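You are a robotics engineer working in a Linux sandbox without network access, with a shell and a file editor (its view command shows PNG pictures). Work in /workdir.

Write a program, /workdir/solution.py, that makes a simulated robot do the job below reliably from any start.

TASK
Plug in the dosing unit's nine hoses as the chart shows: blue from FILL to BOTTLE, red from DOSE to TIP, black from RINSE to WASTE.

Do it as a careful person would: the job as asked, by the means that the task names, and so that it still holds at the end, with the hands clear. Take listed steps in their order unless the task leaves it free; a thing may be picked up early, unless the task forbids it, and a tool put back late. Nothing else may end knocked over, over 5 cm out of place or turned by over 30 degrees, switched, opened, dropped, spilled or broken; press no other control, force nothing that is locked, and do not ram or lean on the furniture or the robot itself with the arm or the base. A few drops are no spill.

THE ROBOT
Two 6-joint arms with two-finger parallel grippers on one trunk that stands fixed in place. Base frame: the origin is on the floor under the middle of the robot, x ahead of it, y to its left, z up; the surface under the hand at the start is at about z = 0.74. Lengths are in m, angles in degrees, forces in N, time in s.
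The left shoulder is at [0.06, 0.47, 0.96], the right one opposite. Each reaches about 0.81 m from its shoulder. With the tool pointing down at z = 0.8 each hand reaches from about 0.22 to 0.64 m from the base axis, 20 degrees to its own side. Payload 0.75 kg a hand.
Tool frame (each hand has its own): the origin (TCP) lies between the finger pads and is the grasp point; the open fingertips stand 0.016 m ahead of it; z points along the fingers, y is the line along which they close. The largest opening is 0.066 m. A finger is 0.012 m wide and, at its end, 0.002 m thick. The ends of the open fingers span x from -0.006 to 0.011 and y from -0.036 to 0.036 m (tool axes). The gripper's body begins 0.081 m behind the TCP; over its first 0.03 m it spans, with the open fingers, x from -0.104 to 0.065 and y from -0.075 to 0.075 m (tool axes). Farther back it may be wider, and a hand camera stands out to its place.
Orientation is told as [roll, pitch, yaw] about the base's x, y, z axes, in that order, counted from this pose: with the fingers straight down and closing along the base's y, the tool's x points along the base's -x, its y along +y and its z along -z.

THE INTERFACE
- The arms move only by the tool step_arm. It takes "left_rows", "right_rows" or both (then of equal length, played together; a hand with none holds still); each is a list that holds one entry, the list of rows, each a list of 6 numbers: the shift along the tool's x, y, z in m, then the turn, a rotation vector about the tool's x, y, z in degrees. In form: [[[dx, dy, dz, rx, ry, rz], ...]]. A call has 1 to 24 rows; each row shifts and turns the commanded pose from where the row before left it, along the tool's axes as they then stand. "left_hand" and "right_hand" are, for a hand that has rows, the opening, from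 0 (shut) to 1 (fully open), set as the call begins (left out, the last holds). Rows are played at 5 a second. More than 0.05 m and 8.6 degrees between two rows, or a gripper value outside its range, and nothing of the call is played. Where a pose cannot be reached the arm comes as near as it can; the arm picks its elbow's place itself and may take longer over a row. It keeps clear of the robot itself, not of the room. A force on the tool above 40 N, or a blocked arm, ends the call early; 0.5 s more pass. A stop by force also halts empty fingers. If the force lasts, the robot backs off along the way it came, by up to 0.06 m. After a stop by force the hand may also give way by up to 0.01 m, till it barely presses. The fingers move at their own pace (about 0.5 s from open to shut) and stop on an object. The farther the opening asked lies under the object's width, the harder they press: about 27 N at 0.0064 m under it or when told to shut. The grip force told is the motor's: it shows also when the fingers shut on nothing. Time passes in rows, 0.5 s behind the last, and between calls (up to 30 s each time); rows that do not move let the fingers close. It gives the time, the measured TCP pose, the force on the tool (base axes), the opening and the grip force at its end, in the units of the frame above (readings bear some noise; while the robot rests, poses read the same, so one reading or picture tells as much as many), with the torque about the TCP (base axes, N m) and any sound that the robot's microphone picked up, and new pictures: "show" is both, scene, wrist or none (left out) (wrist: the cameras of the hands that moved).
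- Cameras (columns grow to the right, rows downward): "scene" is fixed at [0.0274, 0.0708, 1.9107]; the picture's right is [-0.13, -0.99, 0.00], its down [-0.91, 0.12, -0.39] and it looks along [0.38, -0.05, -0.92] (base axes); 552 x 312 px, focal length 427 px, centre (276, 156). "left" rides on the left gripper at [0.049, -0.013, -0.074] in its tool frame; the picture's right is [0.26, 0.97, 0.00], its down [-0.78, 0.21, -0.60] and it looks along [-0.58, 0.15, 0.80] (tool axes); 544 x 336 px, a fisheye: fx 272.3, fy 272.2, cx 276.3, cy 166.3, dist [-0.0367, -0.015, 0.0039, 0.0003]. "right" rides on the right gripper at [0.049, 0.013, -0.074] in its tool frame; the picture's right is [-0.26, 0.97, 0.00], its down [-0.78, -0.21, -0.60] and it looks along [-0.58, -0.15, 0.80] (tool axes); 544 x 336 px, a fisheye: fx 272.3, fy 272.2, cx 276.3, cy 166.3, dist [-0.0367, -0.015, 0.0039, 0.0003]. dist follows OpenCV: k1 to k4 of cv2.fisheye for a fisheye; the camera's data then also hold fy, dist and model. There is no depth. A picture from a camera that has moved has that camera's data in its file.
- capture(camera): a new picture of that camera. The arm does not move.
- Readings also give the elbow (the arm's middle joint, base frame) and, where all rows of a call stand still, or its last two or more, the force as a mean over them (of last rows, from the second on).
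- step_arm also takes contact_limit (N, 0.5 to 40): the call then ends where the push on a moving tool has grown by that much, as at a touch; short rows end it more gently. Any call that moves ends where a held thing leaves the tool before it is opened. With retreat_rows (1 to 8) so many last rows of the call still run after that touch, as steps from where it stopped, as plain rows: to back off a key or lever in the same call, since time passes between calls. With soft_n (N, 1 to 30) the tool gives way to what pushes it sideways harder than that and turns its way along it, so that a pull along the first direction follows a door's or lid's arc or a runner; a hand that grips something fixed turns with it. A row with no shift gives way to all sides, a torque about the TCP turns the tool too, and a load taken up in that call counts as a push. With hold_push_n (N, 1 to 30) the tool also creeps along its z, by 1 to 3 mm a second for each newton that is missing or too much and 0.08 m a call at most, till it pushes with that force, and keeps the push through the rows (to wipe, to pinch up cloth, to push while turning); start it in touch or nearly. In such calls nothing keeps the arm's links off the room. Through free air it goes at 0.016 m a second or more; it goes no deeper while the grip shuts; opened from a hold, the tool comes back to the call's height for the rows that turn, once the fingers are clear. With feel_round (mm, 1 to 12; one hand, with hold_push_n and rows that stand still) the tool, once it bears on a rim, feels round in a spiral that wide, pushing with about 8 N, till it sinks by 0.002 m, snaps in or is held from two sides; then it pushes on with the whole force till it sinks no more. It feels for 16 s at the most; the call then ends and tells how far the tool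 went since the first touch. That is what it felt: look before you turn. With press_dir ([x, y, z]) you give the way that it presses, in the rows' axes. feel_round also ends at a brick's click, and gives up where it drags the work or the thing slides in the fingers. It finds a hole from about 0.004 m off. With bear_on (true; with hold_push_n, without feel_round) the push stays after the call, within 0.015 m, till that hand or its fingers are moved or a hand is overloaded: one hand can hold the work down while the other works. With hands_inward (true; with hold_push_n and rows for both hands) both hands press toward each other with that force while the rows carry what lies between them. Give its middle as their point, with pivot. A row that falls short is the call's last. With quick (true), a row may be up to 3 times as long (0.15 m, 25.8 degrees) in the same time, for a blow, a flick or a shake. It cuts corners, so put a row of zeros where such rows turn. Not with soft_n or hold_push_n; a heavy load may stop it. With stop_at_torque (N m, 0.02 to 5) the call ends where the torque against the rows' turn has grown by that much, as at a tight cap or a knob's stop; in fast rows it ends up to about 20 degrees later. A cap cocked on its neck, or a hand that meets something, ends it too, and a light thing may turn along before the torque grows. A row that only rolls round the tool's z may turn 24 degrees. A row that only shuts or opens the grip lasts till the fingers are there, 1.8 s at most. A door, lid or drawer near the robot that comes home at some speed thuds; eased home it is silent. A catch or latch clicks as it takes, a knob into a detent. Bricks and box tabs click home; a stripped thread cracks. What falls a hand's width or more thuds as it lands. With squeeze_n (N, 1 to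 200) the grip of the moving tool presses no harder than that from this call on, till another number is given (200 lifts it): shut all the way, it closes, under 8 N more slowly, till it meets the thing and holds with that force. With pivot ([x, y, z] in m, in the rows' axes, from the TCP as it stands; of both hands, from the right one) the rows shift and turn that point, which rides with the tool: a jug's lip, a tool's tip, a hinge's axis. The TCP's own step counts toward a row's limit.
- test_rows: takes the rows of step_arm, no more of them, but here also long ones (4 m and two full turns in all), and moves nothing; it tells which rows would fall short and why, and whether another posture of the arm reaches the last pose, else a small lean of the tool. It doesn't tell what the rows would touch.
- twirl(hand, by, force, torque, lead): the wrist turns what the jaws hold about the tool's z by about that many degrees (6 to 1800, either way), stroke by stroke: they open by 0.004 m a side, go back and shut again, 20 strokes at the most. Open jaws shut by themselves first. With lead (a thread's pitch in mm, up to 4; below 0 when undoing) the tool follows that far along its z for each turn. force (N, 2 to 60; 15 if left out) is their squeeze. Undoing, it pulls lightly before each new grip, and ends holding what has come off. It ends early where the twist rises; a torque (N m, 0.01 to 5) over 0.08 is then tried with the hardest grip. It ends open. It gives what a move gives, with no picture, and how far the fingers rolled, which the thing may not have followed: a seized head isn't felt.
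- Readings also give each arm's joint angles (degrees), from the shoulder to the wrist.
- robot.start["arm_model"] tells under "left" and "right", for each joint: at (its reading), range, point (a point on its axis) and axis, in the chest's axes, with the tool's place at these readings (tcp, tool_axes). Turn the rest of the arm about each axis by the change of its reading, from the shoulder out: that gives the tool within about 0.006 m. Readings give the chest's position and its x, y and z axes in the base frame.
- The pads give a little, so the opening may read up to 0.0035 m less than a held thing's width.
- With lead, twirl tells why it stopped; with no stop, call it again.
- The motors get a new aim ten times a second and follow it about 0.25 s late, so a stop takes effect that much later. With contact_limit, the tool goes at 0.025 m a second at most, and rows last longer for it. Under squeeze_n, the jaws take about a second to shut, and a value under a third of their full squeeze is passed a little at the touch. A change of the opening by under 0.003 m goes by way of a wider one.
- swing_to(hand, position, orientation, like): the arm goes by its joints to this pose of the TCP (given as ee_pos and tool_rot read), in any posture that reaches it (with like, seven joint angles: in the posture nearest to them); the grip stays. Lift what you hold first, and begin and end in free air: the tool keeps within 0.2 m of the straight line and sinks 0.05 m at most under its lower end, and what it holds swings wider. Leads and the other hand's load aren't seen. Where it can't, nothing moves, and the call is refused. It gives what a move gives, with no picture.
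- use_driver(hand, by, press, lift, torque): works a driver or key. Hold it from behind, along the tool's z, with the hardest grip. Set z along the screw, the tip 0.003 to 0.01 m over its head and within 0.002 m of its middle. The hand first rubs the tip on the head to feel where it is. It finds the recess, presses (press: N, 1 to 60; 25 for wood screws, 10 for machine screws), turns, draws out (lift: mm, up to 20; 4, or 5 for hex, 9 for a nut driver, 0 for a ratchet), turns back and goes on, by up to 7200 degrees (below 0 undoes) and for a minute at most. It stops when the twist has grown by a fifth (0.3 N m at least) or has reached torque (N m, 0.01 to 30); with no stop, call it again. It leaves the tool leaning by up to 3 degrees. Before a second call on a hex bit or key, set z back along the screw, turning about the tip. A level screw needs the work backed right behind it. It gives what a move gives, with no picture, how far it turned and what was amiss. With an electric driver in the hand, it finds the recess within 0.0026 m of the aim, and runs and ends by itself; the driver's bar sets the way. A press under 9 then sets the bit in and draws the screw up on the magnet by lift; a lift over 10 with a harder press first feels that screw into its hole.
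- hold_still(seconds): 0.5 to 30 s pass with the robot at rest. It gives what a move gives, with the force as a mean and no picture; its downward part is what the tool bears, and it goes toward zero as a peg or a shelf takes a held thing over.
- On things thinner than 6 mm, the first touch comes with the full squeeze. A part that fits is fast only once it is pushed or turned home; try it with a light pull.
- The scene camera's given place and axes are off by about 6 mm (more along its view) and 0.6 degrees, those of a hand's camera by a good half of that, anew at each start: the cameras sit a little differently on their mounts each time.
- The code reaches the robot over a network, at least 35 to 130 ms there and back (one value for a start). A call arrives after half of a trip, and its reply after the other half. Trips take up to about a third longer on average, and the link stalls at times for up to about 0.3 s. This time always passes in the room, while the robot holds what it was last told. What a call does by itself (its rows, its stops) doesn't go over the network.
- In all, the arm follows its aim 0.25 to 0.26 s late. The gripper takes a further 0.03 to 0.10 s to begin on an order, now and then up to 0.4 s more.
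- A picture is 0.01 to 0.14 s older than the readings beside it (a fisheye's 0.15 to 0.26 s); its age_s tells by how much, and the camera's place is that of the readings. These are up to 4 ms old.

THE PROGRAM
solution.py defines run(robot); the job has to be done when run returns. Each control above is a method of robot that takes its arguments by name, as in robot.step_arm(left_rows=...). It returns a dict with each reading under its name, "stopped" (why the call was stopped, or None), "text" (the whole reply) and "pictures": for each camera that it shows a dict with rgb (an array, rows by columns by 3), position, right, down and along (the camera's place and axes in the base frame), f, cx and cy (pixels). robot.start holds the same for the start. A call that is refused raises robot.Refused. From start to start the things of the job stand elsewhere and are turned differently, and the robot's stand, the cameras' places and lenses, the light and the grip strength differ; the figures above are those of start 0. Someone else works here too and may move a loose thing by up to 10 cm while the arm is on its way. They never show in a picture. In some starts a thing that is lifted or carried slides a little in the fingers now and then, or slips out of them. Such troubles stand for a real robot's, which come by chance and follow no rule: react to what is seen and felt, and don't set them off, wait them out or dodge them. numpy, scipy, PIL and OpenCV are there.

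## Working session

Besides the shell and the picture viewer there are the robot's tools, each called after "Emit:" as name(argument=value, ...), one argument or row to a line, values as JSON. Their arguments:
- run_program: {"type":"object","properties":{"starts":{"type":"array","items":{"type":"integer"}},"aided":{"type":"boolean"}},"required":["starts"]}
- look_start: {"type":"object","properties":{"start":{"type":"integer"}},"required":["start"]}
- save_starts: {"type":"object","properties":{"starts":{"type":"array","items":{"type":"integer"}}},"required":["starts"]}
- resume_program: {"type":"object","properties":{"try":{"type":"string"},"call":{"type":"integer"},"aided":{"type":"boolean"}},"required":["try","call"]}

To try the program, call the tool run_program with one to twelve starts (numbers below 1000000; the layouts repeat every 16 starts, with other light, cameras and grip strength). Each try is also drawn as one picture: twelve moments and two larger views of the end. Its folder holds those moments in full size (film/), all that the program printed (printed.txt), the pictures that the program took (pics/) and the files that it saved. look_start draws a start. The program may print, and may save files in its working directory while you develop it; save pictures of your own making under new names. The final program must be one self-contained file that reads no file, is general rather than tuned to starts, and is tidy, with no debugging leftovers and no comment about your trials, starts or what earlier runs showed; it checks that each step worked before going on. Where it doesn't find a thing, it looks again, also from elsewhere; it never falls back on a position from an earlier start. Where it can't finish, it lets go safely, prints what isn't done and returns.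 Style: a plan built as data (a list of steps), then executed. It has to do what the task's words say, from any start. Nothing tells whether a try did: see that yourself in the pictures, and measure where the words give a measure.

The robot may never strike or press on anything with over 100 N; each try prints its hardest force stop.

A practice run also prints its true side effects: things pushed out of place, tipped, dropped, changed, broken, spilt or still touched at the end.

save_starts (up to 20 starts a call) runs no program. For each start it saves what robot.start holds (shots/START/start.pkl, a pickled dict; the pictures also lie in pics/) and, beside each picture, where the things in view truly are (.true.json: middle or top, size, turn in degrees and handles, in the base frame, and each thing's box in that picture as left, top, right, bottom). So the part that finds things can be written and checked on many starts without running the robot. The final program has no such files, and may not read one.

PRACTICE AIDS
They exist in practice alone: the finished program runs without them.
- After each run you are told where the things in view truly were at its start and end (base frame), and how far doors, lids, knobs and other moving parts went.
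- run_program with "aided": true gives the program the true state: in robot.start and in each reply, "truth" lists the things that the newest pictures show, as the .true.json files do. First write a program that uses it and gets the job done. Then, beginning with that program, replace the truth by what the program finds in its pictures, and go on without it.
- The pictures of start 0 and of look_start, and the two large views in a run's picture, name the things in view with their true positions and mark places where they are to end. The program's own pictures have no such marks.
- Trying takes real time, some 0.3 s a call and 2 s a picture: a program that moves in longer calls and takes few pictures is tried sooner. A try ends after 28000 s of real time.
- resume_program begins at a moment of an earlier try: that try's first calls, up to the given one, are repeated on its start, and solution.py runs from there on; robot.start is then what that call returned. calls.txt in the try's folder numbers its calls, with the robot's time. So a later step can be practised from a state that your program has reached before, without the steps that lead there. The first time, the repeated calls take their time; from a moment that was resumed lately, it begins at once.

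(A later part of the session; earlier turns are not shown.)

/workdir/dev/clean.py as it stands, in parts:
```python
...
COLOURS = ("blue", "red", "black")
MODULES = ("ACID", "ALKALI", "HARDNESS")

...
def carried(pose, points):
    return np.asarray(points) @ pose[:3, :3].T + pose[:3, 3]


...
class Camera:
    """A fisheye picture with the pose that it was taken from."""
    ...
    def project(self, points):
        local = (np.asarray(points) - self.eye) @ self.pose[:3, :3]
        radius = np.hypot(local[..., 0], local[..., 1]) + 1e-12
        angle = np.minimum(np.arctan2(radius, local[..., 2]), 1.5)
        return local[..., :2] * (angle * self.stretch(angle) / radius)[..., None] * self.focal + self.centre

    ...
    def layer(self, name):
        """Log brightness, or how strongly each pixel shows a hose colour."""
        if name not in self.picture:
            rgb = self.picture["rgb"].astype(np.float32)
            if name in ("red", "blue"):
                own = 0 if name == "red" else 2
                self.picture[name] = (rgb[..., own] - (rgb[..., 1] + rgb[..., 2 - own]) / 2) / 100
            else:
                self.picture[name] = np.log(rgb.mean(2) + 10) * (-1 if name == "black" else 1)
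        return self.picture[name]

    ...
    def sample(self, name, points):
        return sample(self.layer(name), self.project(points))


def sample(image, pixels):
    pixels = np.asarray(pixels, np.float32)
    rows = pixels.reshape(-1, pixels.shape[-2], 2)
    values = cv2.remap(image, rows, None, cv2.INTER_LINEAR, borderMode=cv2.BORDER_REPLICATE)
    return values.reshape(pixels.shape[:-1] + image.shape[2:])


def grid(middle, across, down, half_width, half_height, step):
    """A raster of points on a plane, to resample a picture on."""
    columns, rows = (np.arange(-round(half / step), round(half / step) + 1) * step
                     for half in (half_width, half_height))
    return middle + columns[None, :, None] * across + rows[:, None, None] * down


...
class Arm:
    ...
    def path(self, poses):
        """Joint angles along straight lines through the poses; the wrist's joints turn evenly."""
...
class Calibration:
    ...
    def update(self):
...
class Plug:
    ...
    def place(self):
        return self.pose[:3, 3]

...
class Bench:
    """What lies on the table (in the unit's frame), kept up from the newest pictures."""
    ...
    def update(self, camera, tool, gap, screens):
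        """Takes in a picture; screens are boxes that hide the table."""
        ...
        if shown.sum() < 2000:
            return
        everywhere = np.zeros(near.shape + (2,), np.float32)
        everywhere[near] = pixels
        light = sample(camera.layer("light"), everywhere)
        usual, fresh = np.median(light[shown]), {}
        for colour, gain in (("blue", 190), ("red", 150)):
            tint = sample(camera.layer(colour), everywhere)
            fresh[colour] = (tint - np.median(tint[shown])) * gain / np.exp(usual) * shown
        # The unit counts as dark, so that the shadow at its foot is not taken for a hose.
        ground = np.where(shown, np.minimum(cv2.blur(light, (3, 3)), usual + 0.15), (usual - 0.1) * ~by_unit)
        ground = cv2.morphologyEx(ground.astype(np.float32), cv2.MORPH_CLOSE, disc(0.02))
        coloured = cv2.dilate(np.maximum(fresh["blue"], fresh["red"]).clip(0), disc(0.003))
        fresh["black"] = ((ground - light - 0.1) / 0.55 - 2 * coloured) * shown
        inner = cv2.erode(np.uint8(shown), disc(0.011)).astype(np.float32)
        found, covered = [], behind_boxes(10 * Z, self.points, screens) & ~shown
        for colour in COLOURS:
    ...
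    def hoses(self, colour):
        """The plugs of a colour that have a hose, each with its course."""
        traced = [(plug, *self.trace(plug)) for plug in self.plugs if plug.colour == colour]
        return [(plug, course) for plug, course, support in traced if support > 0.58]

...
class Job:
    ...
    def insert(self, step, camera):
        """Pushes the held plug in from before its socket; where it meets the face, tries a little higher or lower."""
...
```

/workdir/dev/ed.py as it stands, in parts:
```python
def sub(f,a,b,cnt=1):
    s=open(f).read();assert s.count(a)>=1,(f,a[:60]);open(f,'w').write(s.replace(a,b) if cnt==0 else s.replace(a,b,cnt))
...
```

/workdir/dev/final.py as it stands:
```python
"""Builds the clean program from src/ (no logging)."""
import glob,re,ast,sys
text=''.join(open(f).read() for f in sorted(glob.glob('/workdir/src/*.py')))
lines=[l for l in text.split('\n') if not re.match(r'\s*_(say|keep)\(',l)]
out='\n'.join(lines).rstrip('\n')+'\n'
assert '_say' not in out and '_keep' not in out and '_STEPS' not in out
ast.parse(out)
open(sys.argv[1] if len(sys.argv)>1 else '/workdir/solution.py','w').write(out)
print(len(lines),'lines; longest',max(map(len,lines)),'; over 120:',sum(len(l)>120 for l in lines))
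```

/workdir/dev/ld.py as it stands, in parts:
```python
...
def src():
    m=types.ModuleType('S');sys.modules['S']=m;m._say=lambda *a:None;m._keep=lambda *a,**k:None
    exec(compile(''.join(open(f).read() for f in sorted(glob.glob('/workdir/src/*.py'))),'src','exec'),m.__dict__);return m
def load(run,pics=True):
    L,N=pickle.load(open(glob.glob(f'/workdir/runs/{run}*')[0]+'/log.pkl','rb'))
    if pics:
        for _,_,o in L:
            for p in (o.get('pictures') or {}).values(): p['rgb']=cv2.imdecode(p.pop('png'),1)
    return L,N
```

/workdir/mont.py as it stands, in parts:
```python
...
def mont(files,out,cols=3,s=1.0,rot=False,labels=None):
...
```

```bash
cd /workdir && cat src/c_calibration.py; cat dev/ld.py; cat dev/x10.py; cat dev/mkx.sh; ls runs/031_start119005 runs/031_start119005/pics | head -60
```

```text
# ---------------------------------------------------------------- calibration

# Straight pieces of the open fingers' outline as the right camera sees it (tool frame, mm).
FINGER_EDGES = np.array([[[-0.7, 32.3, 12.1], [-16.8, 36.4, -43.9]], [[-1.0, 32.4, 14.0], [2.9, 32.2, 14.0]],
                         [[9.4, 34.8, 13.2], [16.1, 48.7, -19.9]], [[-2.7, -33.3, 12.7], [-19.0, -36.4, -43.4]],
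                         [[-1.2, -32.2, 14.3], [2.7, -31.8, 14.3]], [[9.0, -35.7, 13.2], [16.1, -48.9, -20.1]]]) / 1000
MOUNT_SPREAD = np.array([0.004] * 3 + [0.3 * DEG] * 3)
AROUND = np.array([[0, np.cos(a), np.sin(a)] for a in np.arange(32) * np.pi / 16])


def fit_mount(arm, picture):
    """Where the hand camera sits, from the open fingers' outline: pose and whitening matrix, or None."""
    grey = picture["rgb"].mean(2, dtype=np.float32) / 100
    nominal = Camera(dict(picture, grey=grey), arm.mount)
    edges = FINGER_EDGES * [1, -arm.sign, 1]
    shares = [np.linspace(0, 1, count)[:, None] for count in (20, 8, 14) * 2]
    points = np.vstack([a + share * (b - a) for (a, b), share in zip(edges, shares)])
    tangents = np.vstack([0 * share + b - a for (a, b), share in zip(edges, shares)])
    core = np.c_[np.full(len(points), 0.002), 0.04 * np.sign(points[:, 1]), np.full(len(points), -0.012)]
    _, normals = nominal.edge_normals(points, tangents, direction(points - core))
    span = np.arange(-0.012, 0.0121, 0.001)
    shifts = np.stack(np.meshgrid(span, span, span), -1).reshape(-1, 3)
    rise = (sample(nominal.slopes("grey", 2.0), nominal.project(points - shifts[:, None])) * normals).sum(-1)
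    change = np.r_[shifts[np.tanh(rise / 0.08).sum(1).argmax()] @ arm.mount[:3, :3], 0, 0, 0]
    for reach in (5, 3, 2):
        pixels, normals = nominal.nudged(change).edge_normals(points, tangents, direction(points - core))
        offsets, strength = peak(-fall_profiles(grey, pixels, normals, reach))
        good, found = strength > 0.06, pixels + normals * offsets[:, None] / 2

        def misses(x):
            off = ((nominal.nudged(x).project(points) - found) * normals).sum(1)
            return np.r_[off[good] / 0.6, x / MOUNT_SPREAD / 2]

        fit = least_squares(misses, change, loss="soft_l1", x_scale=MOUNT_SPREAD)
        change = fit.x
    if (np.abs(fit.fun[:-6]) < 1.5).sum() < 0.6 * len(points):
        return None
    return nominal.nudged(change).pose, whitening(fit.jac, 0.0003, 0.05 * DEG)


def whitening(jacobian, shift, turn):
    """The matrix that weighs a pose's error by a fit's own spread plus a least spread."""
    spread = np.linalg.inv(jacobian.T @ jacobian) + np.diag([shift ** 2] * 3 + [turn ** 2] * 3)
    return np.linalg.cholesky(np.linalg.inv(spread)).T


def ring_match(camera, points, step, upper):
    """How much each point of a raster on the unit's face looks like an empty socket."""
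    radius = norm(grid(np.zeros(3), Y, Z, 0.0105, 0.0105, step / 4))
    ring, hole = np.abs(radius - RING) < 0.001, radius < 0.0033
    pattern = (ring - 0.4 * hole if upper else -0.5 * ring - hole).astype(np.float32)
    blur = 0.9 * norm(points.mean((0, 1)) - camera.eye) / camera.focal[0] / (step / 4)
    pattern = cv2.GaussianBlur(pattern, (0, 0), blur)[len(radius) // 2 % 4::4, len(radius) // 2 % 4::4]
    match = cv2.matchTemplate(camera.sample("light", points), pattern, cv2.TM_CCOEFF_NORMED)
    return np.pad(match, len(pattern) // 2) * camera.shows(camera.project(points), 8)


def find_unit(camera):
    """The unit's rough pose from the row of lower sockets, or None."""
    best, row = (0.0, None), SOCKETS[:9, 1]
    for distance in (0.36, 0.43, 0.52):
        points = grid([distance, camera.eye[1], TABLE + SOCKET_HEIGHT], Y, Z, 0.36, 0.11, 0.001)
        match = ring_match(camera, points, 0.001, False)
        spots = maxima(match, 9, 0.55)[:30]
        if len(spots) < 6:
            continue
        places = camera.on_level(camera.project([points[at] for at in spots]), TABLE + SOCKET_HEIGHT)
        for a, b in np.argwhere(places[:, None, 1] > places[:, 1] + 0.1):
            span = places[a] - places[b]
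            for i, j in np.argwhere(np.abs((row[:, None] - row) / norm(span) - 1) < 0.2):
                expected = places[b] + span * ((row - row[j]) / (row[i] - row[j]))[:, None]
                hits = np.exp(-(norm(expected[:, None] - places) / 0.008) ** 2)
                score = (hits * [match[at] for at in spots]).max(1).sum()
                if score > best[0] and hits.max(1).sum() > 6.5 and abs(span[0]) < 0.6 * span[1]:
                    best = score, frame(expected[4], np.arctan2(-span[0], span[1]) * Z)
    return best[1]


def ring_edges(camera, sockets, reach):
    """Points on the printed rings: on the model, in the picture, and the normals there."""
    step = 0.0002
    radii = RING + np.arange(-round(reach / step) - 10, round(reach / step) + 11) * step
    middles = np.repeat(SOCKETS[sockets], len(AROUND), 0)
    outward = np.tile(AROUND, (len(sockets), 1))
    values = camera.sample("light", middles[:, None] + outward[:, None] * radii[:, None])
    values = ndimage.gaussian_filter1d(values, 1.5, axis=1) * np.where(middles[:, 2:] > 0, 1, -1)
    inner, outer = values[:, 10:-10] - values[:, :-20], values[:, 10:-10] - values[:, 20:]
    offsets, strength = peak(inner + outer)
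    at = (np.arange(len(middles)), (inner + outer).argmax(1))
    found = middles + outward * (RING + offsets * step)[:, None]
    pixels, normals = camera.edge_normals(found, np.cross(outward, X), outward)
    scale = ((camera.project(found + 0.001 * outward) - pixels) * normals).sum(1)
    good = (np.minimum(inner[at], outer[at]) > np.maximum(0.05, 0.31 * strength)) & (strength > 0)
    good = (good & (scale > 0.6) & camera.shows(pixels)).reshape(len(sockets), -1)
    good = (good & (good.sum(1, keepdims=True) >= 10)).ravel()
    return (middles + RING * outward)[good], pixels[good], normals[good]


def track_rings(camera, sockets, windows, spread):
    """Refines a camera's pose in the unit's frame on these empty sockets: the fit, or None."""
    change, spread = np.zeros(6), np.repeat(spread, 3)
    sockets = [k for k in sockets if camera.shows(camera.project(SOCKETS[k]), 8)]
    for window in windows:
        moved, pairs = camera.nudged(change), []
        for k in sockets:
            points = grid(SOCKETS[k], Y, Z, window + 0.011, window + 0.011, 0.0005)
            match = ring_match(moved, points, 0.0005, k > 8)
            if match.max() > 0.55:
                pairs.append((SOCKETS[k], moved.project(points[np.unravel_index(match.argmax(), match.shape)])))
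        if not pairs:
            return None
        points, pixels = map(np.array, zip(*pairs))
        change = least_squares(lambda x: np.r_[(camera.nudged(x).project(points) - pixels).ravel(), x / spread],
                               change, loss="cauchy", f_scale=2, x_scale=spread).x
    for reach in (0.002, 0.001):
        points, pixels, normals = ring_edges(camera.nudged(change), sockets, reach) if sockets else ([],) * 3
        if len(points) < 14:
            return None
        fit = least_squares(
            lambda x: np.r_[((camera.nudged(x).project(points) - pixels) * normals).sum(1) / 0.4, x / spread],
            change, loss="soft_l1", x_scale=spread)
        change = fit.x
    return fit if np.median(np.abs(fit.fun[:-6])) < 0.9 else None


def read_chart(camera, module):
    """The columns of one module's lower and upper sockets for each colour, or None if unclear."""
    dots = CHART[[3 * module + column + 9 * row for row in (0, 1) for column in range(3)]]
    across, up = lattice(0.018, 0.018, step=0.002).T
    places = dots + (across[:, None] * Y + up[:, None] * direction(CHART[9] - CHART[0]))[:, None]
    if not camera.shows(camera.project(dots), 8).all():
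        return None
    blue, red, light = (camera.sample(name, places) for name in ("blue", "red", "light"))
    paper = np.percentile(light, 70)
    blue, red = ((tint - np.median(tint)) * 230 / np.exp(paper) for tint in (blue, red))
    marks = np.array([blue, red, (paper - light) / 0.6 - 2 * np.maximum(blue, red).clip(0)])
    score, lower, upper = max((marks[range(3), :, lower].clip(None, marks[range(3), :, np.add(upper, 3)]).min(0).max(),
                               lower, upper) for lower in permutations(range(3)) for upper in permutations(range(3)))
    _keep("chart", module=module, score=score, lower=lower, upper=upper)
    return dict(zip(COLOURS, zip(lower, upper))) if score > 0.4 else None


class Calibration:
    """Finds the joints' offsets, the cameras' mounts and the unit's pose from sightings of rings."""

    def __init__(self, arms):
        self.arms, self.unit, self.sightings = arms, None, []
        self.mounts = {arm: (arm.mount, np.diag(1 / MOUNT_SPREAD)) for arm in arms}

    def add(self, arm, camera, fit):
        pose = camera.nudged(fit.x).pose
        self.sightings.append((arm, arm.reading, pose, whitening(fit.jac, 0.0004, 0.1 * DEG)))

    def unpack(self, x):
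        parts = {arm: (part[:6], self.mounts[arm][0] @ frame(part[6:9], part[9:]))
                 for arm, part in zip(self.arms, x[4:].reshape(-1, 12))}
        return frame(x[:3], x[3] * Z), parts

    def misses(self, x):
        unit, parts = self.unpack(x)
        misses = [[(x[2] - TABLE - SOCKET_HEIGHT) / 0.002]]
        for arm, part in zip(self.arms, x[4:].reshape(-1, 12)):
            misses += [part[:6] / (2 * DEG), self.mounts[arm][1] @ part[6:]]
        for arm, reading, seen, weight in self.sightings:
            offsets, mount = parts[arm]
            miss = weight @ difference(unit @ seen, arm.pose(reading + offsets) @ mount)
            misses.append(miss / (1 + miss @ miss / 25) ** 0.25)
        return np.concatenate(misses)

    def update(self):
        x = np.r_[self.unit[:3, 3], heading(self.unit)]
        for arm in self.arms:
            x = np.r_[x, arm.offsets, difference(self.mounts[arm][0], arm.mount)]
        self.unit, parts = self.unpack(least_squares(self.misses, x, x_scale=0.01, ftol=1e-4, max_nfev=20).x)
        for arm, (offsets, mount) in parts.items():
            arm.offsets, arm.mount = offsets, mount


import pickle,cv2,sys,glob,numpy as np,types
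np.set_printoptions(linewidth=220,suppress=True,precision=2)
sys.path.insert(0,'/workdir')
from mont import mont
def src():
    m=types.ModuleType('S');sys.modules['S']=m;m._say=lambda *a:None;m._keep=lambda *a,**k:None
    exec(compile(''.join(open(f).read() for f in sorted(glob.glob('/workdir/src/*.py'))),'src','exec'),m.__dict__);return m
def load(run,pics=True):
    L,N=pickle.load(open(glob.glob(f'/workdir/runs/{run}*')[0]+'/log.pkl','rb'))
    if pics:
        for _,_,o in L:
            for p in (o.get('pictures') or {}).values(): p['rgb']=cv2.imdecode(p.pop('png'),1)
    return L,N


def run(robot):
    job = Job(robot)
    job.prepare()
    _say("plan", [(s.socket, s.colour, s.hand.arm.side[0]) for s in job.plan()], [(p.colour, round(float(p.place[1]), 2)) for c in COLOURS for p, _ in job.bench.hoses(c)])
    print([(c, job.hand_for(1, c).arm.side) for c in COLOURS])
#!/bin/bash
cd /workdir; cat src/*.py $1 dev/harness.py > solution.py; echo "_STEPS = 99" >> solution.py; python3 -m py_compile solution.py
runs/031_start119005:
calls.txt
dbg.txt
film
film.png
log.pkl
pics
printed.txt
solution.py

runs/031_start119005/pics:
000_left.json
000_left.png
000_right.json
000_right.png
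000_scene.json
000_scene.png
003_left.json
003_left.png
005_left.json
005_left.png
006_left.json
006_left.png
008_left.json
008_left.png
009_left.json
009_left.png
011_left.json
011_left.png
012_left.json
012_left.png
014_left.json
014_left.png
015_left.json
015_left.png
017_left.json
017_left.png
018_left.json
018_left.png
020_left.json
020_left.png
023_right.json
023_right.png
024_right.json
024_right.png
026_right.json
026_right.png
027_right.json
027_right.png
029_right.json
029_right.png
030_right.json
030_right.png
032_right.json
032_right.png
033_right.json
033_right.png
035_right.json
035_right.png
036_right.json
```

```bash
cd /workdir && python3 dev/final.py; md5sum solution.py dev/clean.py; cat > t66.py <<'E'
"""Survey pictures of one side."""
import sys;sys.path.insert(0,'dev')
from ld import *
ims=[];lab=[]
for run in sys.argv[1:]:
    L,N=load(run)
    looks=[(c,k) for kind,c,k in N if kind=='look'][:10]
    for c,k in [looks[i] for i in (1,2,3,6,7,8)]:
        ims.append(L[c][2]['pictures'][k['side']]['rgb']);lab.append(f'{run} {c}')
mont(ims,'v/a.png',3,1,labels=lab)
E
python3 t66.py 031_start119005; cat mont.py
```

```text
1822 lines; longest 120 ; over 120: 0
22e72e03556f7b549e9d5feb20c47aba  solution.py
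22e72e03556f7b549e9d5feb20c47aba  dev/clean.py
import sys,cv2,numpy as np
def mont(files,out,cols=3,s=1.0,rot=False,labels=None):
    ims=[]
    for i,f in enumerate(files):
        im=cv2.imread(f) if isinstance(f,str) else f.copy()
        if rot: im=cv2.rotate(im,cv2.ROTATE_180)
        if s!=1: im=cv2.resize(im,None,fx=s,fy=s,interpolation=cv2.INTER_CUBIC)
        t=labels[i] if labels else (f.split('/')[-1][:-4] if isinstance(f,str) else str(i))
        cv2.putText(im,t,(4,14),0,0.5,(0,255,255),1)
        ims.append(im)
    H=max(i.shape[0] for i in ims);W=max(i.shape[1] for i in ims)
    ims=[cv2.copyMakeBorder(i,0,H-i.shape[0],0,W-i.shape[1],0) for i in ims]
    while len(ims)%cols: ims.append(np.zeros_like(ims[0]))
    cv2.imwrite(out,np.vstack([np.hstack(ims[i:i+cols]) for i in range(0,len(ims),cols)]))
if __name__=='__main__':
    mont(sys.argv[4:],sys.argv[1],int(sys.argv[2]),float(sys.argv[3]))
```

View /workdir/v/a.png

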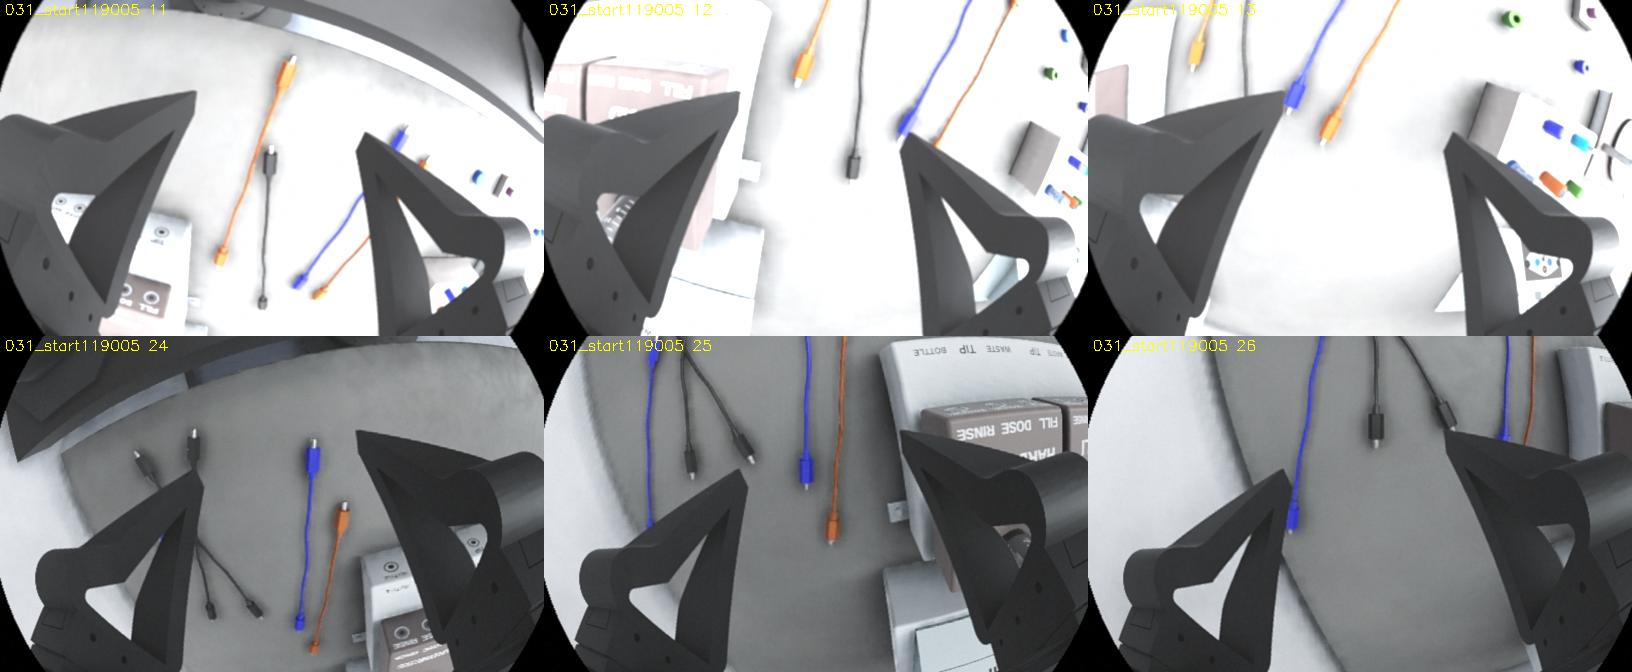

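```bash
cd /workdir && cat > t67.py <<'E'
"""Hose tint against table brightness in the survey pictures."""
import sys;sys.path.insert(0,'dev')
from ld import *
import os,re
S=src()
out=[]
for run in sys.argv[1:]:
    if not os.path.exists(f'runs/{run}/log.pkl'): continue
    L,N=pickle.load(open(f'runs/{run}/log.pkl','rb'))
    looks=[(c,k) for kind,c,k in N if kind=='look'][:10]
    if len(looks)<10 or 'tool' not in looks[0][1]: continue
    pics=[]
    for c,k in looks:
        p=dict(L[c][2]['pictures'][k['side']])
        pics.append((p,k))
    out.append((run,pics))
pickle.dump(out,open('dev/surveys.pkl','wb'))
print(len(out))
E
time python3 t67.py $(ls runs | grep -E "^(019|02[0-9]|031)_"); ls -la dev/surveys.pkl
```

```text
54
-rw-r--r-- 1 agent agent 137123461 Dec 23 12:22 dev/surveys.pkl
real	0m3.605s
user	0m1.876s
sys	0m1.382s
```

```bash
cd /workdir && cat > t68.py <<'E'
import sys;sys.path.insert(0,'dev')
from ld import *
S=src()
rows=[]
for run,pics in pickle.load(open('dev/surveys.pkl','rb')):
    for side in ('left','right'):
        b=S.Bench(); R={'blue':[],'red':[],'black':[]}; T=[]
        for p,k in pics:
            if k['side']!=side: continue
            p=dict(p); p['rgb']=cv2.imdecode(p.pop('png'),1)
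            cam=S.Camera(p,k['pose'])
            b.plugs=[]
            b.update(cam,k['tool'],0.066,k['seated'])
            for pl in b.plugs:
                if pl.score<0.6: continue
                top=S.carried(pl.pose,S.grid(0.004*S.Z,S.X,S.Y,0.007,0.002,0.001))
                ring=S.carried(pl.pose,S.grid(-0.006*S.Z,S.X,S.Y,0.02,0.03,0.003))
                rgb=p['rgb'].astype(np.float32)
                R[pl.colour].append(np.r_[np.median(S.sample(rgb,cam.project(top)).reshape(-1,3),0),np.median(S.sample(rgb,cam.project(ring)).reshape(-1,3),0)])
        rows.append((run,side,{c:np.array(v) for c,v in R.items()}))
pickle.dump(rows,open('dev/tints.pkl','wb'))
E
time python3 t68.py; cat > t69.py <<'E'
import pickle,numpy as np
rows=pickle.load(open('dev/tints.pkl','rb'))
o=[]
for run,side,R in rows:
    al=np.vstack([v for v in R.values() if len(v)])
    t=np.median(al[:,3:].mean(1))
    s=f'{run:16s} {side[0]} table {np.median(al[:,3:],0).round().astype(int)} '
    for c in ('blue','red','black'):
        v=R[c]
        if not len(v): s+=f'| {c} none '; continue
        m=np.median(v,0); own={'blue':2,'red':0,'black':0}[c]
        tint=lambda x:x[own]-(x[1]+x[2-own])/2
        s+=f'| {m[:3].round().astype(int)} '+(f'{tint(m[:3])-tint(m[3:]):4.0f} ' if c!='black' else '')
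    o.append((t,s))
for t,s in sorted(o)[:14]+sorted(o)[14:-20:5]+sorted(o)[-20:]: print(s)
E
python3 t69.py
```

```text
real	3m9.611s
user	4m10.437s
sys	0m1.699s
Traceback (most recent call last):
  File "/workdir/t69.py", line 5, in <module>
    al=np.vstack([v for v in R.values() if len(v)])
ValueError: need at least one array to concatenate
```

```bash
cd /workdir && sed -i 's/^    al=np.vstack/    if not any(len(v) for v in R.values()): print("EMPTY",run,side); continue\n    al=np.vstack/' t69.py && python3 t69.py
```

```text
EMPTY 025_start38 right
027_start23      r table [ 93  96 101] | [ 57  93 166]   83 | [180  62  57]  114 | [54 54 55] 
020_start0       r table [ 97  94 101] | [ 53  91 162]   81 | [170  56  53]  108 | [52 50 52] 
023_start43      r table [100 102 104] | [ 60 101 170]   78 | [183  63  59]  110 | [58 58 59] 
021_start46      r table [104 103 106] | [ 58 102 176]   87 | [184  63  58]  114 | [57 55 57] 
019_start28      r table [109 105 107] | [ 66 106 188]   91 | [193  63  60]  122 | [63 61 63] 
021_start37      r table [112 105 109] | [ 67 106 178]   89 | [198  66  59]  121 | [63 58 58] 
029_start11004   r table [105 104 118] | [ 61 107 188]   86 | [182  63  61]  120 | [58 58 62] 
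022_start46      r table [107 107 111] | [ 61 107 184]   91 | [193  65  60]  121 | [61 59 60] 
029_start9002    r table [116 106 102] | [ 68 106 174]   90 | [207  67  58]  123 | [64 59 56] 
029_start5012    r table [108 106 107] | [ 62 102 179]   89 | [194  65  61]  124 | [60 59 60] 
029_start12013   r table [103 106 117] | [ 57 100 181]   83 | [180  64  64]  116 | [55 55 61] 
021_start42      r table [112 109 112] | [ 64 106 184]   90 | [203  69  63]  127 | [63 62 62] 
022_start37      r table [114 108 110] | [ 64 105 174]   87 | [194  64  57]  121 | [62 57 57] 
020_start1       r table [107 110 118] | [ 63 106 193]   93 | [195  71  69]  124 | [63 64 67] 
029_start6005    r table [108 111 117] | [ 65 120 202]   93 | [183  67  65]  121 | [59 62 66] 
019_start29      r table [112 113 119] | [ 61 102 177]   85 | [186  64  61]  117 | [60 60 63] 
029_start4003    r table [124 120 122] | [ 70 120 198]   94 | [215  75  68]  135 | [71 69 69] 
023_start45      r table [135 120 125] | [ 70 113 190]   94 | [217  74  69]  128 | [68 64 65] 
021_start35      r table [126 125 132] | [ 70 119 209]   99 | [222  77  72]  143 | [71 70 73] 
023_start48      r table [138 129 126] | [ 81 134 217]  109 | [221  75  67]  135 | [73 69 68] 
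027_start19      r table [134 135 138] | [ 77 133 227]  108 | [231  82  76]  150 | [79 80 81] 
019_start28      l table [143 136 148] | [ 89 140 216]   89 | [223  89  86]  120 | [79 76 80] 
029_start9002    l table [145 142 144] | [ 83 135 209]   93 | [228  88  78]  135 | [91 88 86] 
029_start3010    r table [145 147 145] | [ 83 140 217]  100 | [210  79  71]  127 | [77 76 76] 
023_start47      l table [153 147 144] | [ 95 146 201]   82 | [222  87  76]  126 | [86 82 80] 
029_start6005    l table [143 154 164] | [ 88 151 227]   92 | [216 104  99]  119 | [91 96 98] 
019_start31      l table [157 154 155] | [112 153 212]   77 | [227 104  94]  112 | [100  94  93] 
023_start40      l table [161 158 154] | [112 160 215]   81 | [222  96  83]  115 | [112 105  99] 
021_start41      l table [159 160 165] | [100 159 229]   91 | [234 101  95]  135 | [101 102 104] 
021_start33      l table [165 163 167] | [ 99 158 229]   94 | [236 112 104]  119 | [97 94 96] 
022_start37      l table [172 165 161] | [ 97 157 233]  108 | [253  89  77]  150 | [95 88 87] 
029_start12013   l table [159 165 183] | [103 166 248]   86 | [236 111 113]  130 | [101 103 113] 
025_start38      l table [170 168 175] | blue none | [234  98  95]  139 | black none 
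023_start38      l table [162 170 179] | [ 98 166 254]  101 | [241 115 111]  133 | [92 94 99] 
023_start45      l table [176 168 168] | [111 167 231]   88 | [245 115 104]  117 | [101  95  95] 
019_start27      l table [177 168 174] | [102 164 230]   89 | [241 114 106]  116 | [108 104 106] 
027_start21      l table [178 171 169] | [109 171 238]  100 | [252 102  89]  137 | [109 102  98] 
021_start34      l table [167 170 188] | [101 167 254]   99 | [249 112 110]  141 | [78 78 85] 
023_start39      l table [171 173 177] | [112 172 243]   91 | [233 102  95]  131 | [115 113 116] 
027_start60      l table [167 168 183] | [108 173 246]   89 | [239 101  96]  138 | [84 83 89] 
029_start7015    l table [180 175 172] | [127 177 222]   70 | [233 120 108]  103 | [127 121 119] 
029_start11004   l table [170 172 195] | [113 177 255]   86 | [250 102 101]  150 | [ 98  99 109] 
027_start59      l table [181 175 181] | [114 173 251]   96 | [254 130 127]  114 | [102 100 104] 
021_start44      l table [185 179 169] | [124 194 253]   95 | [254 134 115]  106 | [92 89 84] 
023_start52      l table [191 183 190] | [129 189 255]   88 | [255 123 119]  119 | [101  94  99] 
029_start1000    l table [198 188 180] | [130 188 240]   91 | [255 109  90]  127 | [131 121 112] 
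029_start3010    l table [208 200 196] | [134 198 254]   91 | [255 149 133]   92 | [153 144 138] 
029_start8009    l table [222 217 218] | [143 214 255]   72 | [255 138 126]  111 | [141 134 134] 
031_start119005  l table [234 240 243] | [160 228 255]   55 | [255 154 140]  101 | [147 144 143] 
```

```bash
cd /workdir && cat > t70.py <<'E'
"""Counts per side from the stored surveys. usage: t70.py out part parts"""
import sys;sys.path.insert(0,'dev')
import os;os.environ['OMP_NUM_THREADS']=os.environ['OPENBLAS_NUM_THREADS']='1'
from ld import *
cv2.setNumThreads(1)
S=src()
part,parts=int(sys.argv[2]),int(sys.argv[3])
res={}
for run,pics in pickle.load(open('dev/surveys.pkl','rb'))[part::parts]:
    if run.startswith(('025','024','028','026')): continue
    b=S.Bench(); light={}
    for p,k in pics:
        p=dict(p); p['rgb']=cv2.imdecode(p.pop('png'),1)
        b.update(S.Camera(p,k['pose']),k['tool'],0.066,k['seated'])
        light.setdefault(k['side'],[]).append(np.median(p['rgb'][60:110,240:310]))
    s=f"{run:17s} light {np.median(light['left']):3.0f} {np.median(light['right']):3.0f} "
    for col in S.COLOURS:
        h=[p.place[1]>0 for p,_ in b.hoses(col)]; a=b.maps[col]>0.5; left=b.points[...,1]>0
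        allp=[p.place[1]>0 for p in b.plugs if p.colour==col]
        s+=f"| {col} {sum(h)}/{len(h)-sum(h)} all {sum(allp)}/{len(allp)-sum(allp)} area {(a&left).sum():4d}/{(a&~left).sum():4d} "
    print(s,flush=True)
E
(python3 t70.py a 0 2 > v/c0.txt & python3 t70.py a 1 2 > v/c1.txt; wait); cat v/c0.txt v/c1.txt | sort -k3 -n > v/old.txt; cat v/old.txt
```

```text
019_start29       light 134 118 | blue 3/2 all 5/2 area 1978/ 734 | red 2/3 all 2/3 area  681/1515 | black 2/4 all 2/4 area 1510/1823 
027_start78       light 134 154 | blue 4/2 all 4/2 area 1526/ 719 | red 2/4 all 2/4 area  802/1695 | black 2/4 all 2/5 area 1176/1686 
027_start23       light 137 112 | blue 4/2 all 4/2 area 1486/ 768 | red 2/4 all 2/4 area  841/1731 | black 2/4 all 2/4 area 1448/1631 
021_start46       light 144 120 | blue 4/2 all 4/2 area 1986/ 675 | red 2/4 all 2/4 area  878/1679 | black 1/4 all 4/4 area 1660/1483 
023_start48       light 145 146 | blue 4/2 all 4/2 area 1526/ 768 | red 2/4 all 2/4 area  701/1625 | black 2/4 all 2/5 area 1058/1617 
019_start28       light 146 122 | blue 3/2 all 5/2 area 1818/ 776 | red 2/4 all 2/4 area  826/1659 | black 2/5 all 2/5 area 1704/1891 
022_start46       light 147 125 | blue 4/2 all 4/2 area 1476/ 720 | red 2/4 all 2/4 area  772/1689 | black 2/4 all 4/5 area 1308/1621 
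020_start1        light 148 124 | blue 5/2 all 5/2 area 2031/ 693 | red 2/4 all 2/4 area  885/1694 | black 2/4 all 3/4 area 1683/1650 
019_start24       light 150 134 | blue 4/2 all 4/2 area 1842/ 702 | red 2/4 all 2/4 area  717/1595 | black 2/4 all 2/4 area 1137/1512 
029_start5012     light 150 115 | blue 4/2 all 4/2 area 1359/ 776 | red 2/4 all 2/4 area  804/1641 | black 2/3 all 2/4 area  985/1618 
020_start0        light 152 102 | blue 3/2 all 5/2 area 1889/ 715 | red 2/4 all 2/4 area  892/1701 | black 2/4 all 3/5 area 1641/1287 
023_start43       light 152 117 | blue 4/2 all 4/2 area 1411/ 768 | red 2/4 all 2/4 area  790/1575 | black 2/5 all 2/6 area 1098/1698 
029_start9002     light 152 115 | blue 4/2 all 4/2 area 1574/ 835 | red 2/4 all 2/4 area  784/1497 | black 2/6 all 2/6 area 1163/1436 
019_start25       light 156 130 | blue 4/2 all 4/2 area 1721/ 802 | red 2/4 all 2/4 area  741/1680 | black 2/5 all 2/5 area 1487/1497 
027_start57       light 156 148 | blue 4/2 all 4/2 area 1542/ 841 | red 2/4 all 2/4 area  761/1602 | black 2/4 all 2/6 area 1008/1650 
019_start31       light 158 156 | blue 3/2 all 4/2 area 1653/ 713 | red 2/4 all 2/4 area  718/1665 | black 2/4 all 4/4 area 1249/1726 
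023_start47       light 159 189 | blue 4/2 all 4/2 area 1559/ 701 | red 2/4 all 2/4 area  715/1670 | black 2/5 all 2/5 area  948/1652 
023_start62       light 159 150 | blue 4/2 all 4/2 area 1405/ 724 | red 2/4 all 2/4 area  751/1648 | black 2/4 all 2/5 area 1145/1689 
027_start30       light 159 142 | blue 4/2 all 4/2 area 1585/ 643 | red 2/4 all 2/4 area  790/1713 | black 2/4 all 3/4 area 1318/1503 
029_start6005     light 159 126 | blue 4/2 all 4/2 area 1440/ 652 | red 2/4 all 2/4 area  784/1634 | black 2/4 all 2/4 area 1114/1405 
021_start42       light 160 124 | blue 3/2 all 4/2 area 1637/ 806 | red 2/4 all 2/4 area  827/1650 | black 2/6 all 3/6 area 1351/1596 
027_start26       light 160 142 | blue 4/2 all 4/2 area 1457/ 772 | red 2/4 all 2/4 area  783/1636 | black 2/5 all 2/5 area  970/1687 
023_start53       light 161 130 | blue 4/2 all 4/2 area 1485/ 735 | red 2/4 all 2/4 area  783/1542 | black 2/5 all 2/6 area 1145/1767 
027_start54       light 162 161 | blue 4/2 all 4/2 area 1494/ 707 | red 2/4 all 2/4 area  761/1657 | black 2/4 all 2/5 area 1057/1708 
027_start19       light 164 157 | blue 4/2 all 4/2 area 1531/ 814 | red 2/4 all 2/4 area  813/1624 | black 2/4 all 2/4 area 1461/1633 
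029_start2017     light 164 129 | blue 4/2 all 4/2 area 1412/ 744 | red 2/4 all 2/4 area  790/1597 | black 2/4 all 3/5 area 1159/1848 
023_start40       light 165 136 | blue 4/2 all 4/2 area 1443/ 688 | red 2/4 all 2/4 area  750/1623 | black 2/4 all 3/4 area 1386/1348 
021_start33       light 166 158 | blue 4/2 all 4/2 area 1871/ 788 | red 2/4 all 2/4 area  874/1633 | black 2/4 all 4/4 area 1474/1774 
027_start49       light 166 160 | blue 4/2 all 4/2 area 1457/ 771 | red 2/4 all 2/4 area  771/1599 | black 2/4 all 3/5 area 1201/1712 
021_start41       light 167 126 | blue 3/2 all 5/2 area 1884/ 776 | red 2/4 all 2/4 area  809/1669 | black 3/4 all 3/5 area 1078/1509 
027_start70       light 168 169 | blue 4/2 all 4/2 area 1511/ 732 | red 2/4 all 2/4 area  716/1652 | black 2/4 all 3/4 area 1081/1833 
029_start10011    light 169 129 | blue 4/2 all 4/2 area 1425/ 783 | red 2/4 all 2/4 area  792/1572 | black 2/4 all 2/6 area 1098/1609 
029_start4003     light 169 145 | blue 4/2 all 4/2 area 1472/ 762 | red 2/4 all 2/4 area  781/1592 | black 2/4 all 2/4 area  966/1833 
021_start35       light 170 140 | blue 3/2 all 4/2 area 1657/ 731 | red 2/4 all 2/4 area  635/1632 | black 2/3 all 2/3 area 1392/1724 
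023_start45       light 171 141 | blue 4/2 all 4/2 area 1393/ 756 | red 2/4 all 2/4 area  766/1632 | black 2/4 all 2/5 area 1042/1834 
023_start38       light 175 142 | blue 4/2 all 4/2 area 1544/ 751 | red 2/4 all 2/4 area  797/1671 | black 2/4 all 2/4 area 1028/1673 
021_start37       light 176 130 | blue 4/2 all 4/2 area 1832/ 687 | red 2/3 all 2/3 area  813/1399 | black 2/4 all 3/5 area 1200/1696 
022_start37       light 178 129 | blue 4/2 all 4/2 area 1555/ 696 | red 2/4 all 2/4 area  813/1569 | black 2/5 all 3/5 area  957/1703 
021_start34       light 179 128 | blue 4/2 all 4/2 area 1685/ 767 | red 2/4 all 2/4 area 1039/1655 | black 2/3 all 2/4 area 1259/1789 
029_start12013    light 179 118 | blue 4/2 all 4/2 area 1301/ 745 | red 2/3 all 2/3 area  755/1539 | black 2/5 all 2/6 area 1103/1502 
027_start21       light 181 178 | blue 4/2 all 4/2 area 1483/ 724 | red 2/4 all 2/4 area  789/1512 | black 2/5 all 3/7 area  986/1845 
019_start27       light 182 140 | blue 5/2 all 5/2 area 1781/ 791 | red 2/4 all 2/4 area  590/1542 | black 3/4 all 5/4 area 1500/2201 
029_start7015     light 183 145 | blue 4/2 all 4/2 area  993/ 751 | red 2/4 all 2/4 area  717/1635 | black 2/4 all 2/4 area  806/1502 
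027_start59       light 188 145 | blue 4/2 all 4/2 area 1391/ 795 | red 2/4 all 2/4 area  787/1604 | black 2/4 all 3/5 area 1074/1519 
027_start60       light 188 150 | blue 4/2 all 4/2 area 1237/ 776 | red 2/4 all 2/4 area  712/1539 | black 3/4 all 3/5 area 1255/1793 
023_start39       light 190 156 | blue 4/2 all 4/2 area 1388/ 773 | red 2/4 all 2/4 area  754/1646 | black 2/4 all 4/4 area 1167/1607 
021_start44       light 192 135 | blue 3/2 all 5/2 area 1762/ 781 | red 2/4 all 2/4 area  785/1571 | black 2/4 all 2/5 area 1428/1843 
023_start52       light 194 136 | blue 4/2 all 4/2 area 1375/ 752 | red 2/4 all 2/4 area  726/1682 | black 2/3 all 3/4 area  977/1396 
029_start1000     light 194 153 | blue 4/2 all 4/2 area 1389/ 642 | red 2/4 all 2/4 area  744/1601 | black 2/3 all 3/3 area 1044/1558 
029_start11004    light 195 125 | blue 4/2 all 4/2 area 1239/ 762 | red 2/4 all 2/4 area  714/1553 | black 2/5 all 2/5 area 1125/1827 
029_start3010     light 209 155 | blue 4/2 all 4/2 area 1173/ 729 | red 2/4 all 2/4 area  682/1600 | black 1/4 all 1/5 area  812/1748 
029_start8009     light 228 151 | blue 4/2 all 4/2 area 1256/ 793 | red 2/4 all 2/4 area  666/1575 | black 2/4 all 2/4 area 1104/1650 
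031_start119005   light 254 131 | blue 0/2 all 0/2 area  476/ 763 | red 2/3 all 2/3 area  385/1506 | black 2/5 all 2/5 area 1263/2016 
```

```bash
cd /workdir && cat dev/ed.py && python3 - <<'E'
import sys;sys.path.insert(0,'dev')
from ed import *
sub(A,'''            if name in ("red", "blue"):
                own = 0 if name == "red" else 2
                self.picture[name] = (rgb[..., own] - (rgb[..., 1] + rgb[..., 2 - own]) / 2) / 100
''','''            if name in TINTS:
                self.picture[name] = rgb @ TINTS[name]
''')
sub(A,'''MODULES = (''','''TINTS = {"blue": np.float32([-0.008, 0, 0.008]), "red": np.float32([0.01, -0.005, -0.005])}
# Up to this brightness a tint grows with the light; beyond it the camera saturates.
BRIGHT = 150
MODULES = (''')
sub(D,'''* gain / np.exp(usual) * shown''','''* gain / min(np.exp(usual), BRIGHT) * shown''')
E
(python3 t70.py a 0 2 > v/c0.txt & python3 t70.py a 1 2 > v/c1.txt; wait); cat v/c0.txt v/c1.txt | sort -k3 -n > v/new.txt; cat v/new.txt
```

```text
def sub(f,a,b,cnt=1):
    s=open(f).read();assert s.count(a)>=1,(f,a[:60]);open(f,'w').write(s.replace(a,b) if cnt==0 else s.replace(a,b,cnt))
def between(f,a,b,new):
    s=open(f).read();i=s.index(a);j=s.index(b,i);open(f,'w').write(s[:i]+new+s[j:])
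A,B,C,D,E,F=('/workdir/src/'+n+'.py' for n in 'a_geometry b_arm c_calibration d_plugs e_hand f_job'.split())
019_start29       light 134 118 | blue 3/2 all 5/2 area 1922/ 680 | red 2/3 all 2/3 area  689/1515 | black 2/4 all 2/4 area 1496/1823 
027_start78       light 134 154 | blue 4/2 all 4/2 area 1486/ 734 | red 2/4 all 2/4 area  809/1745 | black 2/4 all 2/5 area 1157/1671 
027_start23       light 137 112 | blue 4/2 all 4/2 area 1565/ 716 | red 2/4 all 2/4 area  876/1731 | black 2/4 all 2/4 area 1415/1631 
021_start46       light 144 120 | blue 4/2 all 4/2 area 1991/ 645 | red 2/4 all 2/4 area  886/1679 | black 1/4 all 3/4 area 1627/1484 
023_start48       light 145 146 | blue 4/2 all 4/2 area 1566/ 787 | red 2/4 all 2/4 area  716/1665 | black 2/4 all 2/4 area  997/1602 
019_start28       light 146 122 | blue 3/2 all 5/2 area 1834/ 732 | red 2/4 all 2/4 area  854/1662 | black 2/5 all 2/5 area 1654/1885 
022_start46       light 147 125 | blue 4/2 all 4/2 area 1526/ 670 | red 2/4 all 2/4 area  801/1689 | black 2/4 all 4/5 area 1263/1621 
020_start1        light 148 124 | blue 5/2 all 5/2 area 2086/ 635 | red 2/4 all 2/4 area  973/1694 | black 2/4 all 2/4 area 1656/1650 
019_start24       light 150 134 | blue 4/2 all 4/2 area 1936/ 665 | red 2/4 all 2/4 area  808/1595 | black 2/4 all 2/4 area 1111/1502 
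029_start5012     light 150 115 | blue 4/2 all 4/2 area 1406/ 753 | red 2/4 all 2/4 area  832/1641 | black 2/3 all 2/4 area  965/1617 
020_start0        light 152 102 | blue 3/2 all 5/2 area 1875/ 659 | red 2/4 all 2/4 area  914/1701 | black 2/4 all 4/4 area 1624/1287 
023_start43       light 152 117 | blue 4/2 all 4/2 area 1489/ 728 | red 2/4 all 2/4 area  829/1575 | black 2/5 all 2/6 area 1075/1712 
029_start9002     light 152 115 | blue 4/2 all 4/2 area 1592/ 791 | red 2/4 all 2/4 area  814/1497 | black 2/6 all 2/6 area 1145/1443 
019_start25       light 156 130 | blue 4/2 all 4/2 area 1763/ 769 | red 2/4 all 2/4 area  794/1680 | black 2/5 all 2/5 area 1458/1499 
027_start57       light 156 148 | blue 4/2 all 4/2 area 1644/ 831 | red 2/4 all 2/4 area  832/1625 | black 2/4 all 2/6 area  966/1669 
019_start31       light 158 156 | blue 3/2 all 4/2 area 1769/ 741 | red 2/4 all 2/4 area  771/1809 | black 2/4 all 4/4 area 1207/1704 
023_start47       light 159 189 | blue 4/2 all 4/2 area 1742/ 809 | red 2/4 all 2/5 area  787/2010 | black 2/4 all 2/4 area  919/1596 
023_start62       light 159 150 | blue 4/2 all 4/2 area 1558/ 707 | red 2/4 all 2/4 area  821/1671 | black 2/4 all 2/5 area 1102/1679 
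027_start30       light 159 142 | blue 4/2 all 4/2 area 1653/ 603 | red 2/4 all 2/4 area  845/1719 | black 2/4 all 3/4 area 1288/1508 
029_start6005     light 159 126 | blue 4/2 all 4/2 area 1492/ 597 | red 2/4 all 2/4 area  837/1634 | black 2/4 all 2/4 area 1093/1412 
021_start42       light 160 124 | blue 3/2 all 4/2 area 1813/ 776 | red 2/4 all 2/4 area  908/1650 | black 2/6 all 3/6 area 1314/1597 
027_start26       light 160 142 | blue 4/2 all 4/2 area 1562/ 756 | red 2/4 all 2/4 area  857/1674 | black 2/5 all 2/5 area  935/1682 
023_start53       light 161 130 | blue 4/2 all 4/2 area 1591/ 706 | red 2/4 all 2/4 area  859/1542 | black 2/5 all 2/6 area 1111/1765 
027_start54       light 162 161 | blue 4/2 all 4/2 area 1653/ 750 | red 2/4 all 2/4 area  819/1794 | black 2/4 all 2/5 area 1036/1675 
027_start19       light 164 157 | blue 4/2 all 4/2 area 1619/ 796 | red 2/4 all 2/4 area  880/1694 | black 2/4 all 2/4 area 1423/1610 
029_start2017     light 164 129 | blue 4/2 all 4/2 area 1536/ 712 | red 2/4 all 2/4 area  872/1597 | black 2/4 all 3/5 area 1138/1858 
023_start40       light 165 136 | blue 4/2 all 4/2 area 1583/ 633 | red 2/4 all 2/4 area  806/1623 | black 2/4 all 2/4 area 1351/1397 
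021_start33       light 166 158 | blue 4/2 all 4/2 area 2069/ 811 | red 2/4 all 2/4 area  977/1770 | black 2/4 all 3/4 area 1444/1699 
027_start49       light 166 160 | blue 4/2 all 4/2 area 1589/ 794 | red 2/4 all 2/4 area  833/1690 | black 2/4 all 3/5 area 1194/1683 
021_start41       light 167 126 | blue 4/2 all 5/2 area 1979/ 751 | red 2/4 all 2/4 area  886/1669 | black 3/4 all 3/5 area 1046/1511 
027_start70       light 168 169 | blue 4/2 all 4/2 area 1705/ 790 | red 2/4 all 2/4 area  863/1800 | black 2/4 all 3/4 area 1028/1798 
029_start10011    light 169 129 | blue 4/2 all 4/2 area 1576/ 753 | red 2/4 all 2/4 area  858/1572 | black 2/4 all 2/6 area 1063/1620 
029_start4003     light 169 145 | blue 4/2 all 4/2 area 1624/ 747 | red 2/4 all 2/4 area  863/1596 | black 2/4 all 2/4 area  937/1828 
021_start35       light 170 140 | blue 3/2 all 4/2 area 1773/ 711 | red 2/4 all 2/4 area  801/1687 | black 2/3 all 2/3 area 1355/1711 
023_start45       light 171 141 | blue 4/2 all 4/2 area 1580/ 745 | red 2/4 all 2/4 area  868/1646 | black 2/4 all 2/5 area  989/1817 
023_start38       light 175 142 | blue 4/2 all 4/2 area 1720/ 724 | red 2/4 all 2/4 area  894/1714 | black 2/4 all 2/4 area  977/1672 
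021_start37       light 176 130 | blue 4/2 all 4/2 area 2038/ 664 | red 2/3 all 2/3 area  927/1399 | black 2/4 all 3/4 area 1120/1670 
022_start37       light 178 129 | blue 4/2 all 4/2 area 1731/ 655 | red 2/4 all 2/4 area  902/1571 | black 2/5 all 2/5 area  906/1678 
021_start34       light 179 128 | blue 4/2 all 4/2 area 2006/ 742 | red 2/4 all 2/4 area 1175/1655 | black 2/3 all 2/4 area 1167/1788 
029_start12013    light 179 118 | blue 4/2 all 4/2 area 1450/ 711 | red 2/3 all 2/3 area  875/1539 | black 2/5 all 2/6 area 1016/1502 
027_start21       light 181 178 | blue 4/2 all 4/2 area 1710/ 789 | red 2/4 all 2/4 area  914/1712 | black 2/5 all 3/7 area  922/1825 
019_start27       light 182 140 | blue 5/2 all 5/2 area 2033/ 786 | red 2/4 all 2/4 area  789/1576 | black 2/4 all 4/5 area 1467/2160 
029_start7015     light 183 145 | blue 4/2 all 4/2 area 1537/ 704 | red 2/4 all 2/4 area  879/1654 | black 2/4 all 2/4 area  745/1493 
027_start59       light 188 145 | blue 4/2 all 4/2 area 1723/ 779 | red 2/4 all 2/4 area  918/1647 | black 2/4 all 3/5 area 1033/1508 
027_start60       light 188 150 | blue 4/2 all 4/2 area 1483/ 793 | red 2/4 all 2/4 area  844/1633 | black 2/4 all 2/5 area 1201/1783 
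023_start39       light 190 156 | blue 4/2 all 4/2 area 1658/ 775 | red 2/4 all 2/4 area  877/1735 | black 2/4 all 3/4 area 1131/1579 
021_start44       light 192 135 | blue 3/2 all 5/2 area 2030/ 765 | red 2/4 all 2/4 area  964/1660 | black 2/4 all 2/5 area 1360/1845 
023_start52       light 194 136 | blue 4/2 all 4/2 area 1768/ 718 | red 2/4 all 2/4 area  895/1693 | black 2/3 all 2/4 area  916/1396 
029_start1000     light 194 153 | blue 4/2 all 4/2 area 1774/ 630 | red 2/4 all 2/4 area  873/1657 | black 2/3 all 3/3 area  886/1564 
029_start11004    light 195 125 | blue 4/2 all 4/2 area 1500/ 734 | red 2/4 all 2/4 area  899/1553 | black 2/5 all 2/5 area 1021/1829 
029_start3010     light 209 155 | blue 4/2 all 4/2 area 1542/ 728 | red 2/4 all 2/4 area  876/1712 | black 2/4 all 2/5 area  728/1753 
029_start8009     light 228 151 | blue 4/2 all 4/2 area 1778/ 807 | red 2/4 all 2/4 area  922/1613 | black 2/4 all 2/4 area 1060/1648 
031_start119005   light 254 131 | blue 4/2 all 4/2 area 1522/ 725 | red 2/3 all 2/3 area  843/1506 | black 2/5 all 2/5 area 1190/2048 
```

Emit:
save_starts(
  starts=[200000,200001,200002,200003,200004,200005,200006,200007,200008,200009,200010,200011,200012,200013,200014,200015,200016,200017,200018,200019],
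)

```text
shots/200000: start.pkl, pics/000_scene.true.json, pics/000_right.true.json, pics/000_left.true.json
shots/200001: start.pkl, pics/000_scene.true.json, pics/000_right.true.json, pics/000_left.true.json
shots/200002: start.pkl, pics/000_scene.true.json, pics/000_right.true.json, pics/000_left.true.json
shots/200003: start.pkl, pics/000_scene.true.json, pics/000_right.true.json, pics/000_left.true.json
shots/200004: start.pkl, pics/000_scene.true.json, pics/000_right.true.json, pics/000_left.true.json
shots/200005: start.pkl, pics/000_scene.true.json, pics/000_right.true.json, pics/000_left.true.json
shots/200006: start.pkl, pics/000_scene.true.json, pics/000_right.true.json, pics/000_left.true.json
shots/200007: start.pkl, pics/000_scene.true.json, pics/000_right.true.json, pics/000_left.true.json
shots/200008: start.pkl, pics/000_scene.true.json, pics/000_right.true.json, pics/000_left.true.json
shots/200009: start.pkl, pics/000_scene.true.json, pics/000_right.true.json, pics/000_left.true.json
shots/200010: start.pkl, pics/000_scene.true.json, pics/000_right.true.json, pics/000_left.true.json
shots/200011: start.pkl, pics/000_scene.true.json, pics/000_right.true.json, pics/000_left.true.json
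shots/200012: start.pkl, pics/000_scene.true.json, pics/000_right.true.json, pics/000_left.true.json
shots/200013: start.pkl, pics/000_scene.true.json, pics/000_right.true.json, pics/000_left.true.json
shots/200014: start.pkl, pics/000_scene.true.json, pics/000_right.true.json, pics/000_left.true.json
shots/200015: start.pkl, pics/000_scene.true.json, pics/000_right.true.json, pics/000_left.true.json
shots/200016: start.pkl, pics/000_scene.true.json, pics/000_right.true.json, pics/000_left.true.json
shots/200017: start.pkl, pics/000_scene.true.json, pics/000_right.true.json, pics/000_left.true.json
shots/200018: start.pkl, pics/000_scene.true.json, pics/000_right.true.json, pics/000_left.true.json
shots/200019: start.pkl, pics/000_scene.true.json, pics/000_right.true.json, pics/000_left.true.json
```

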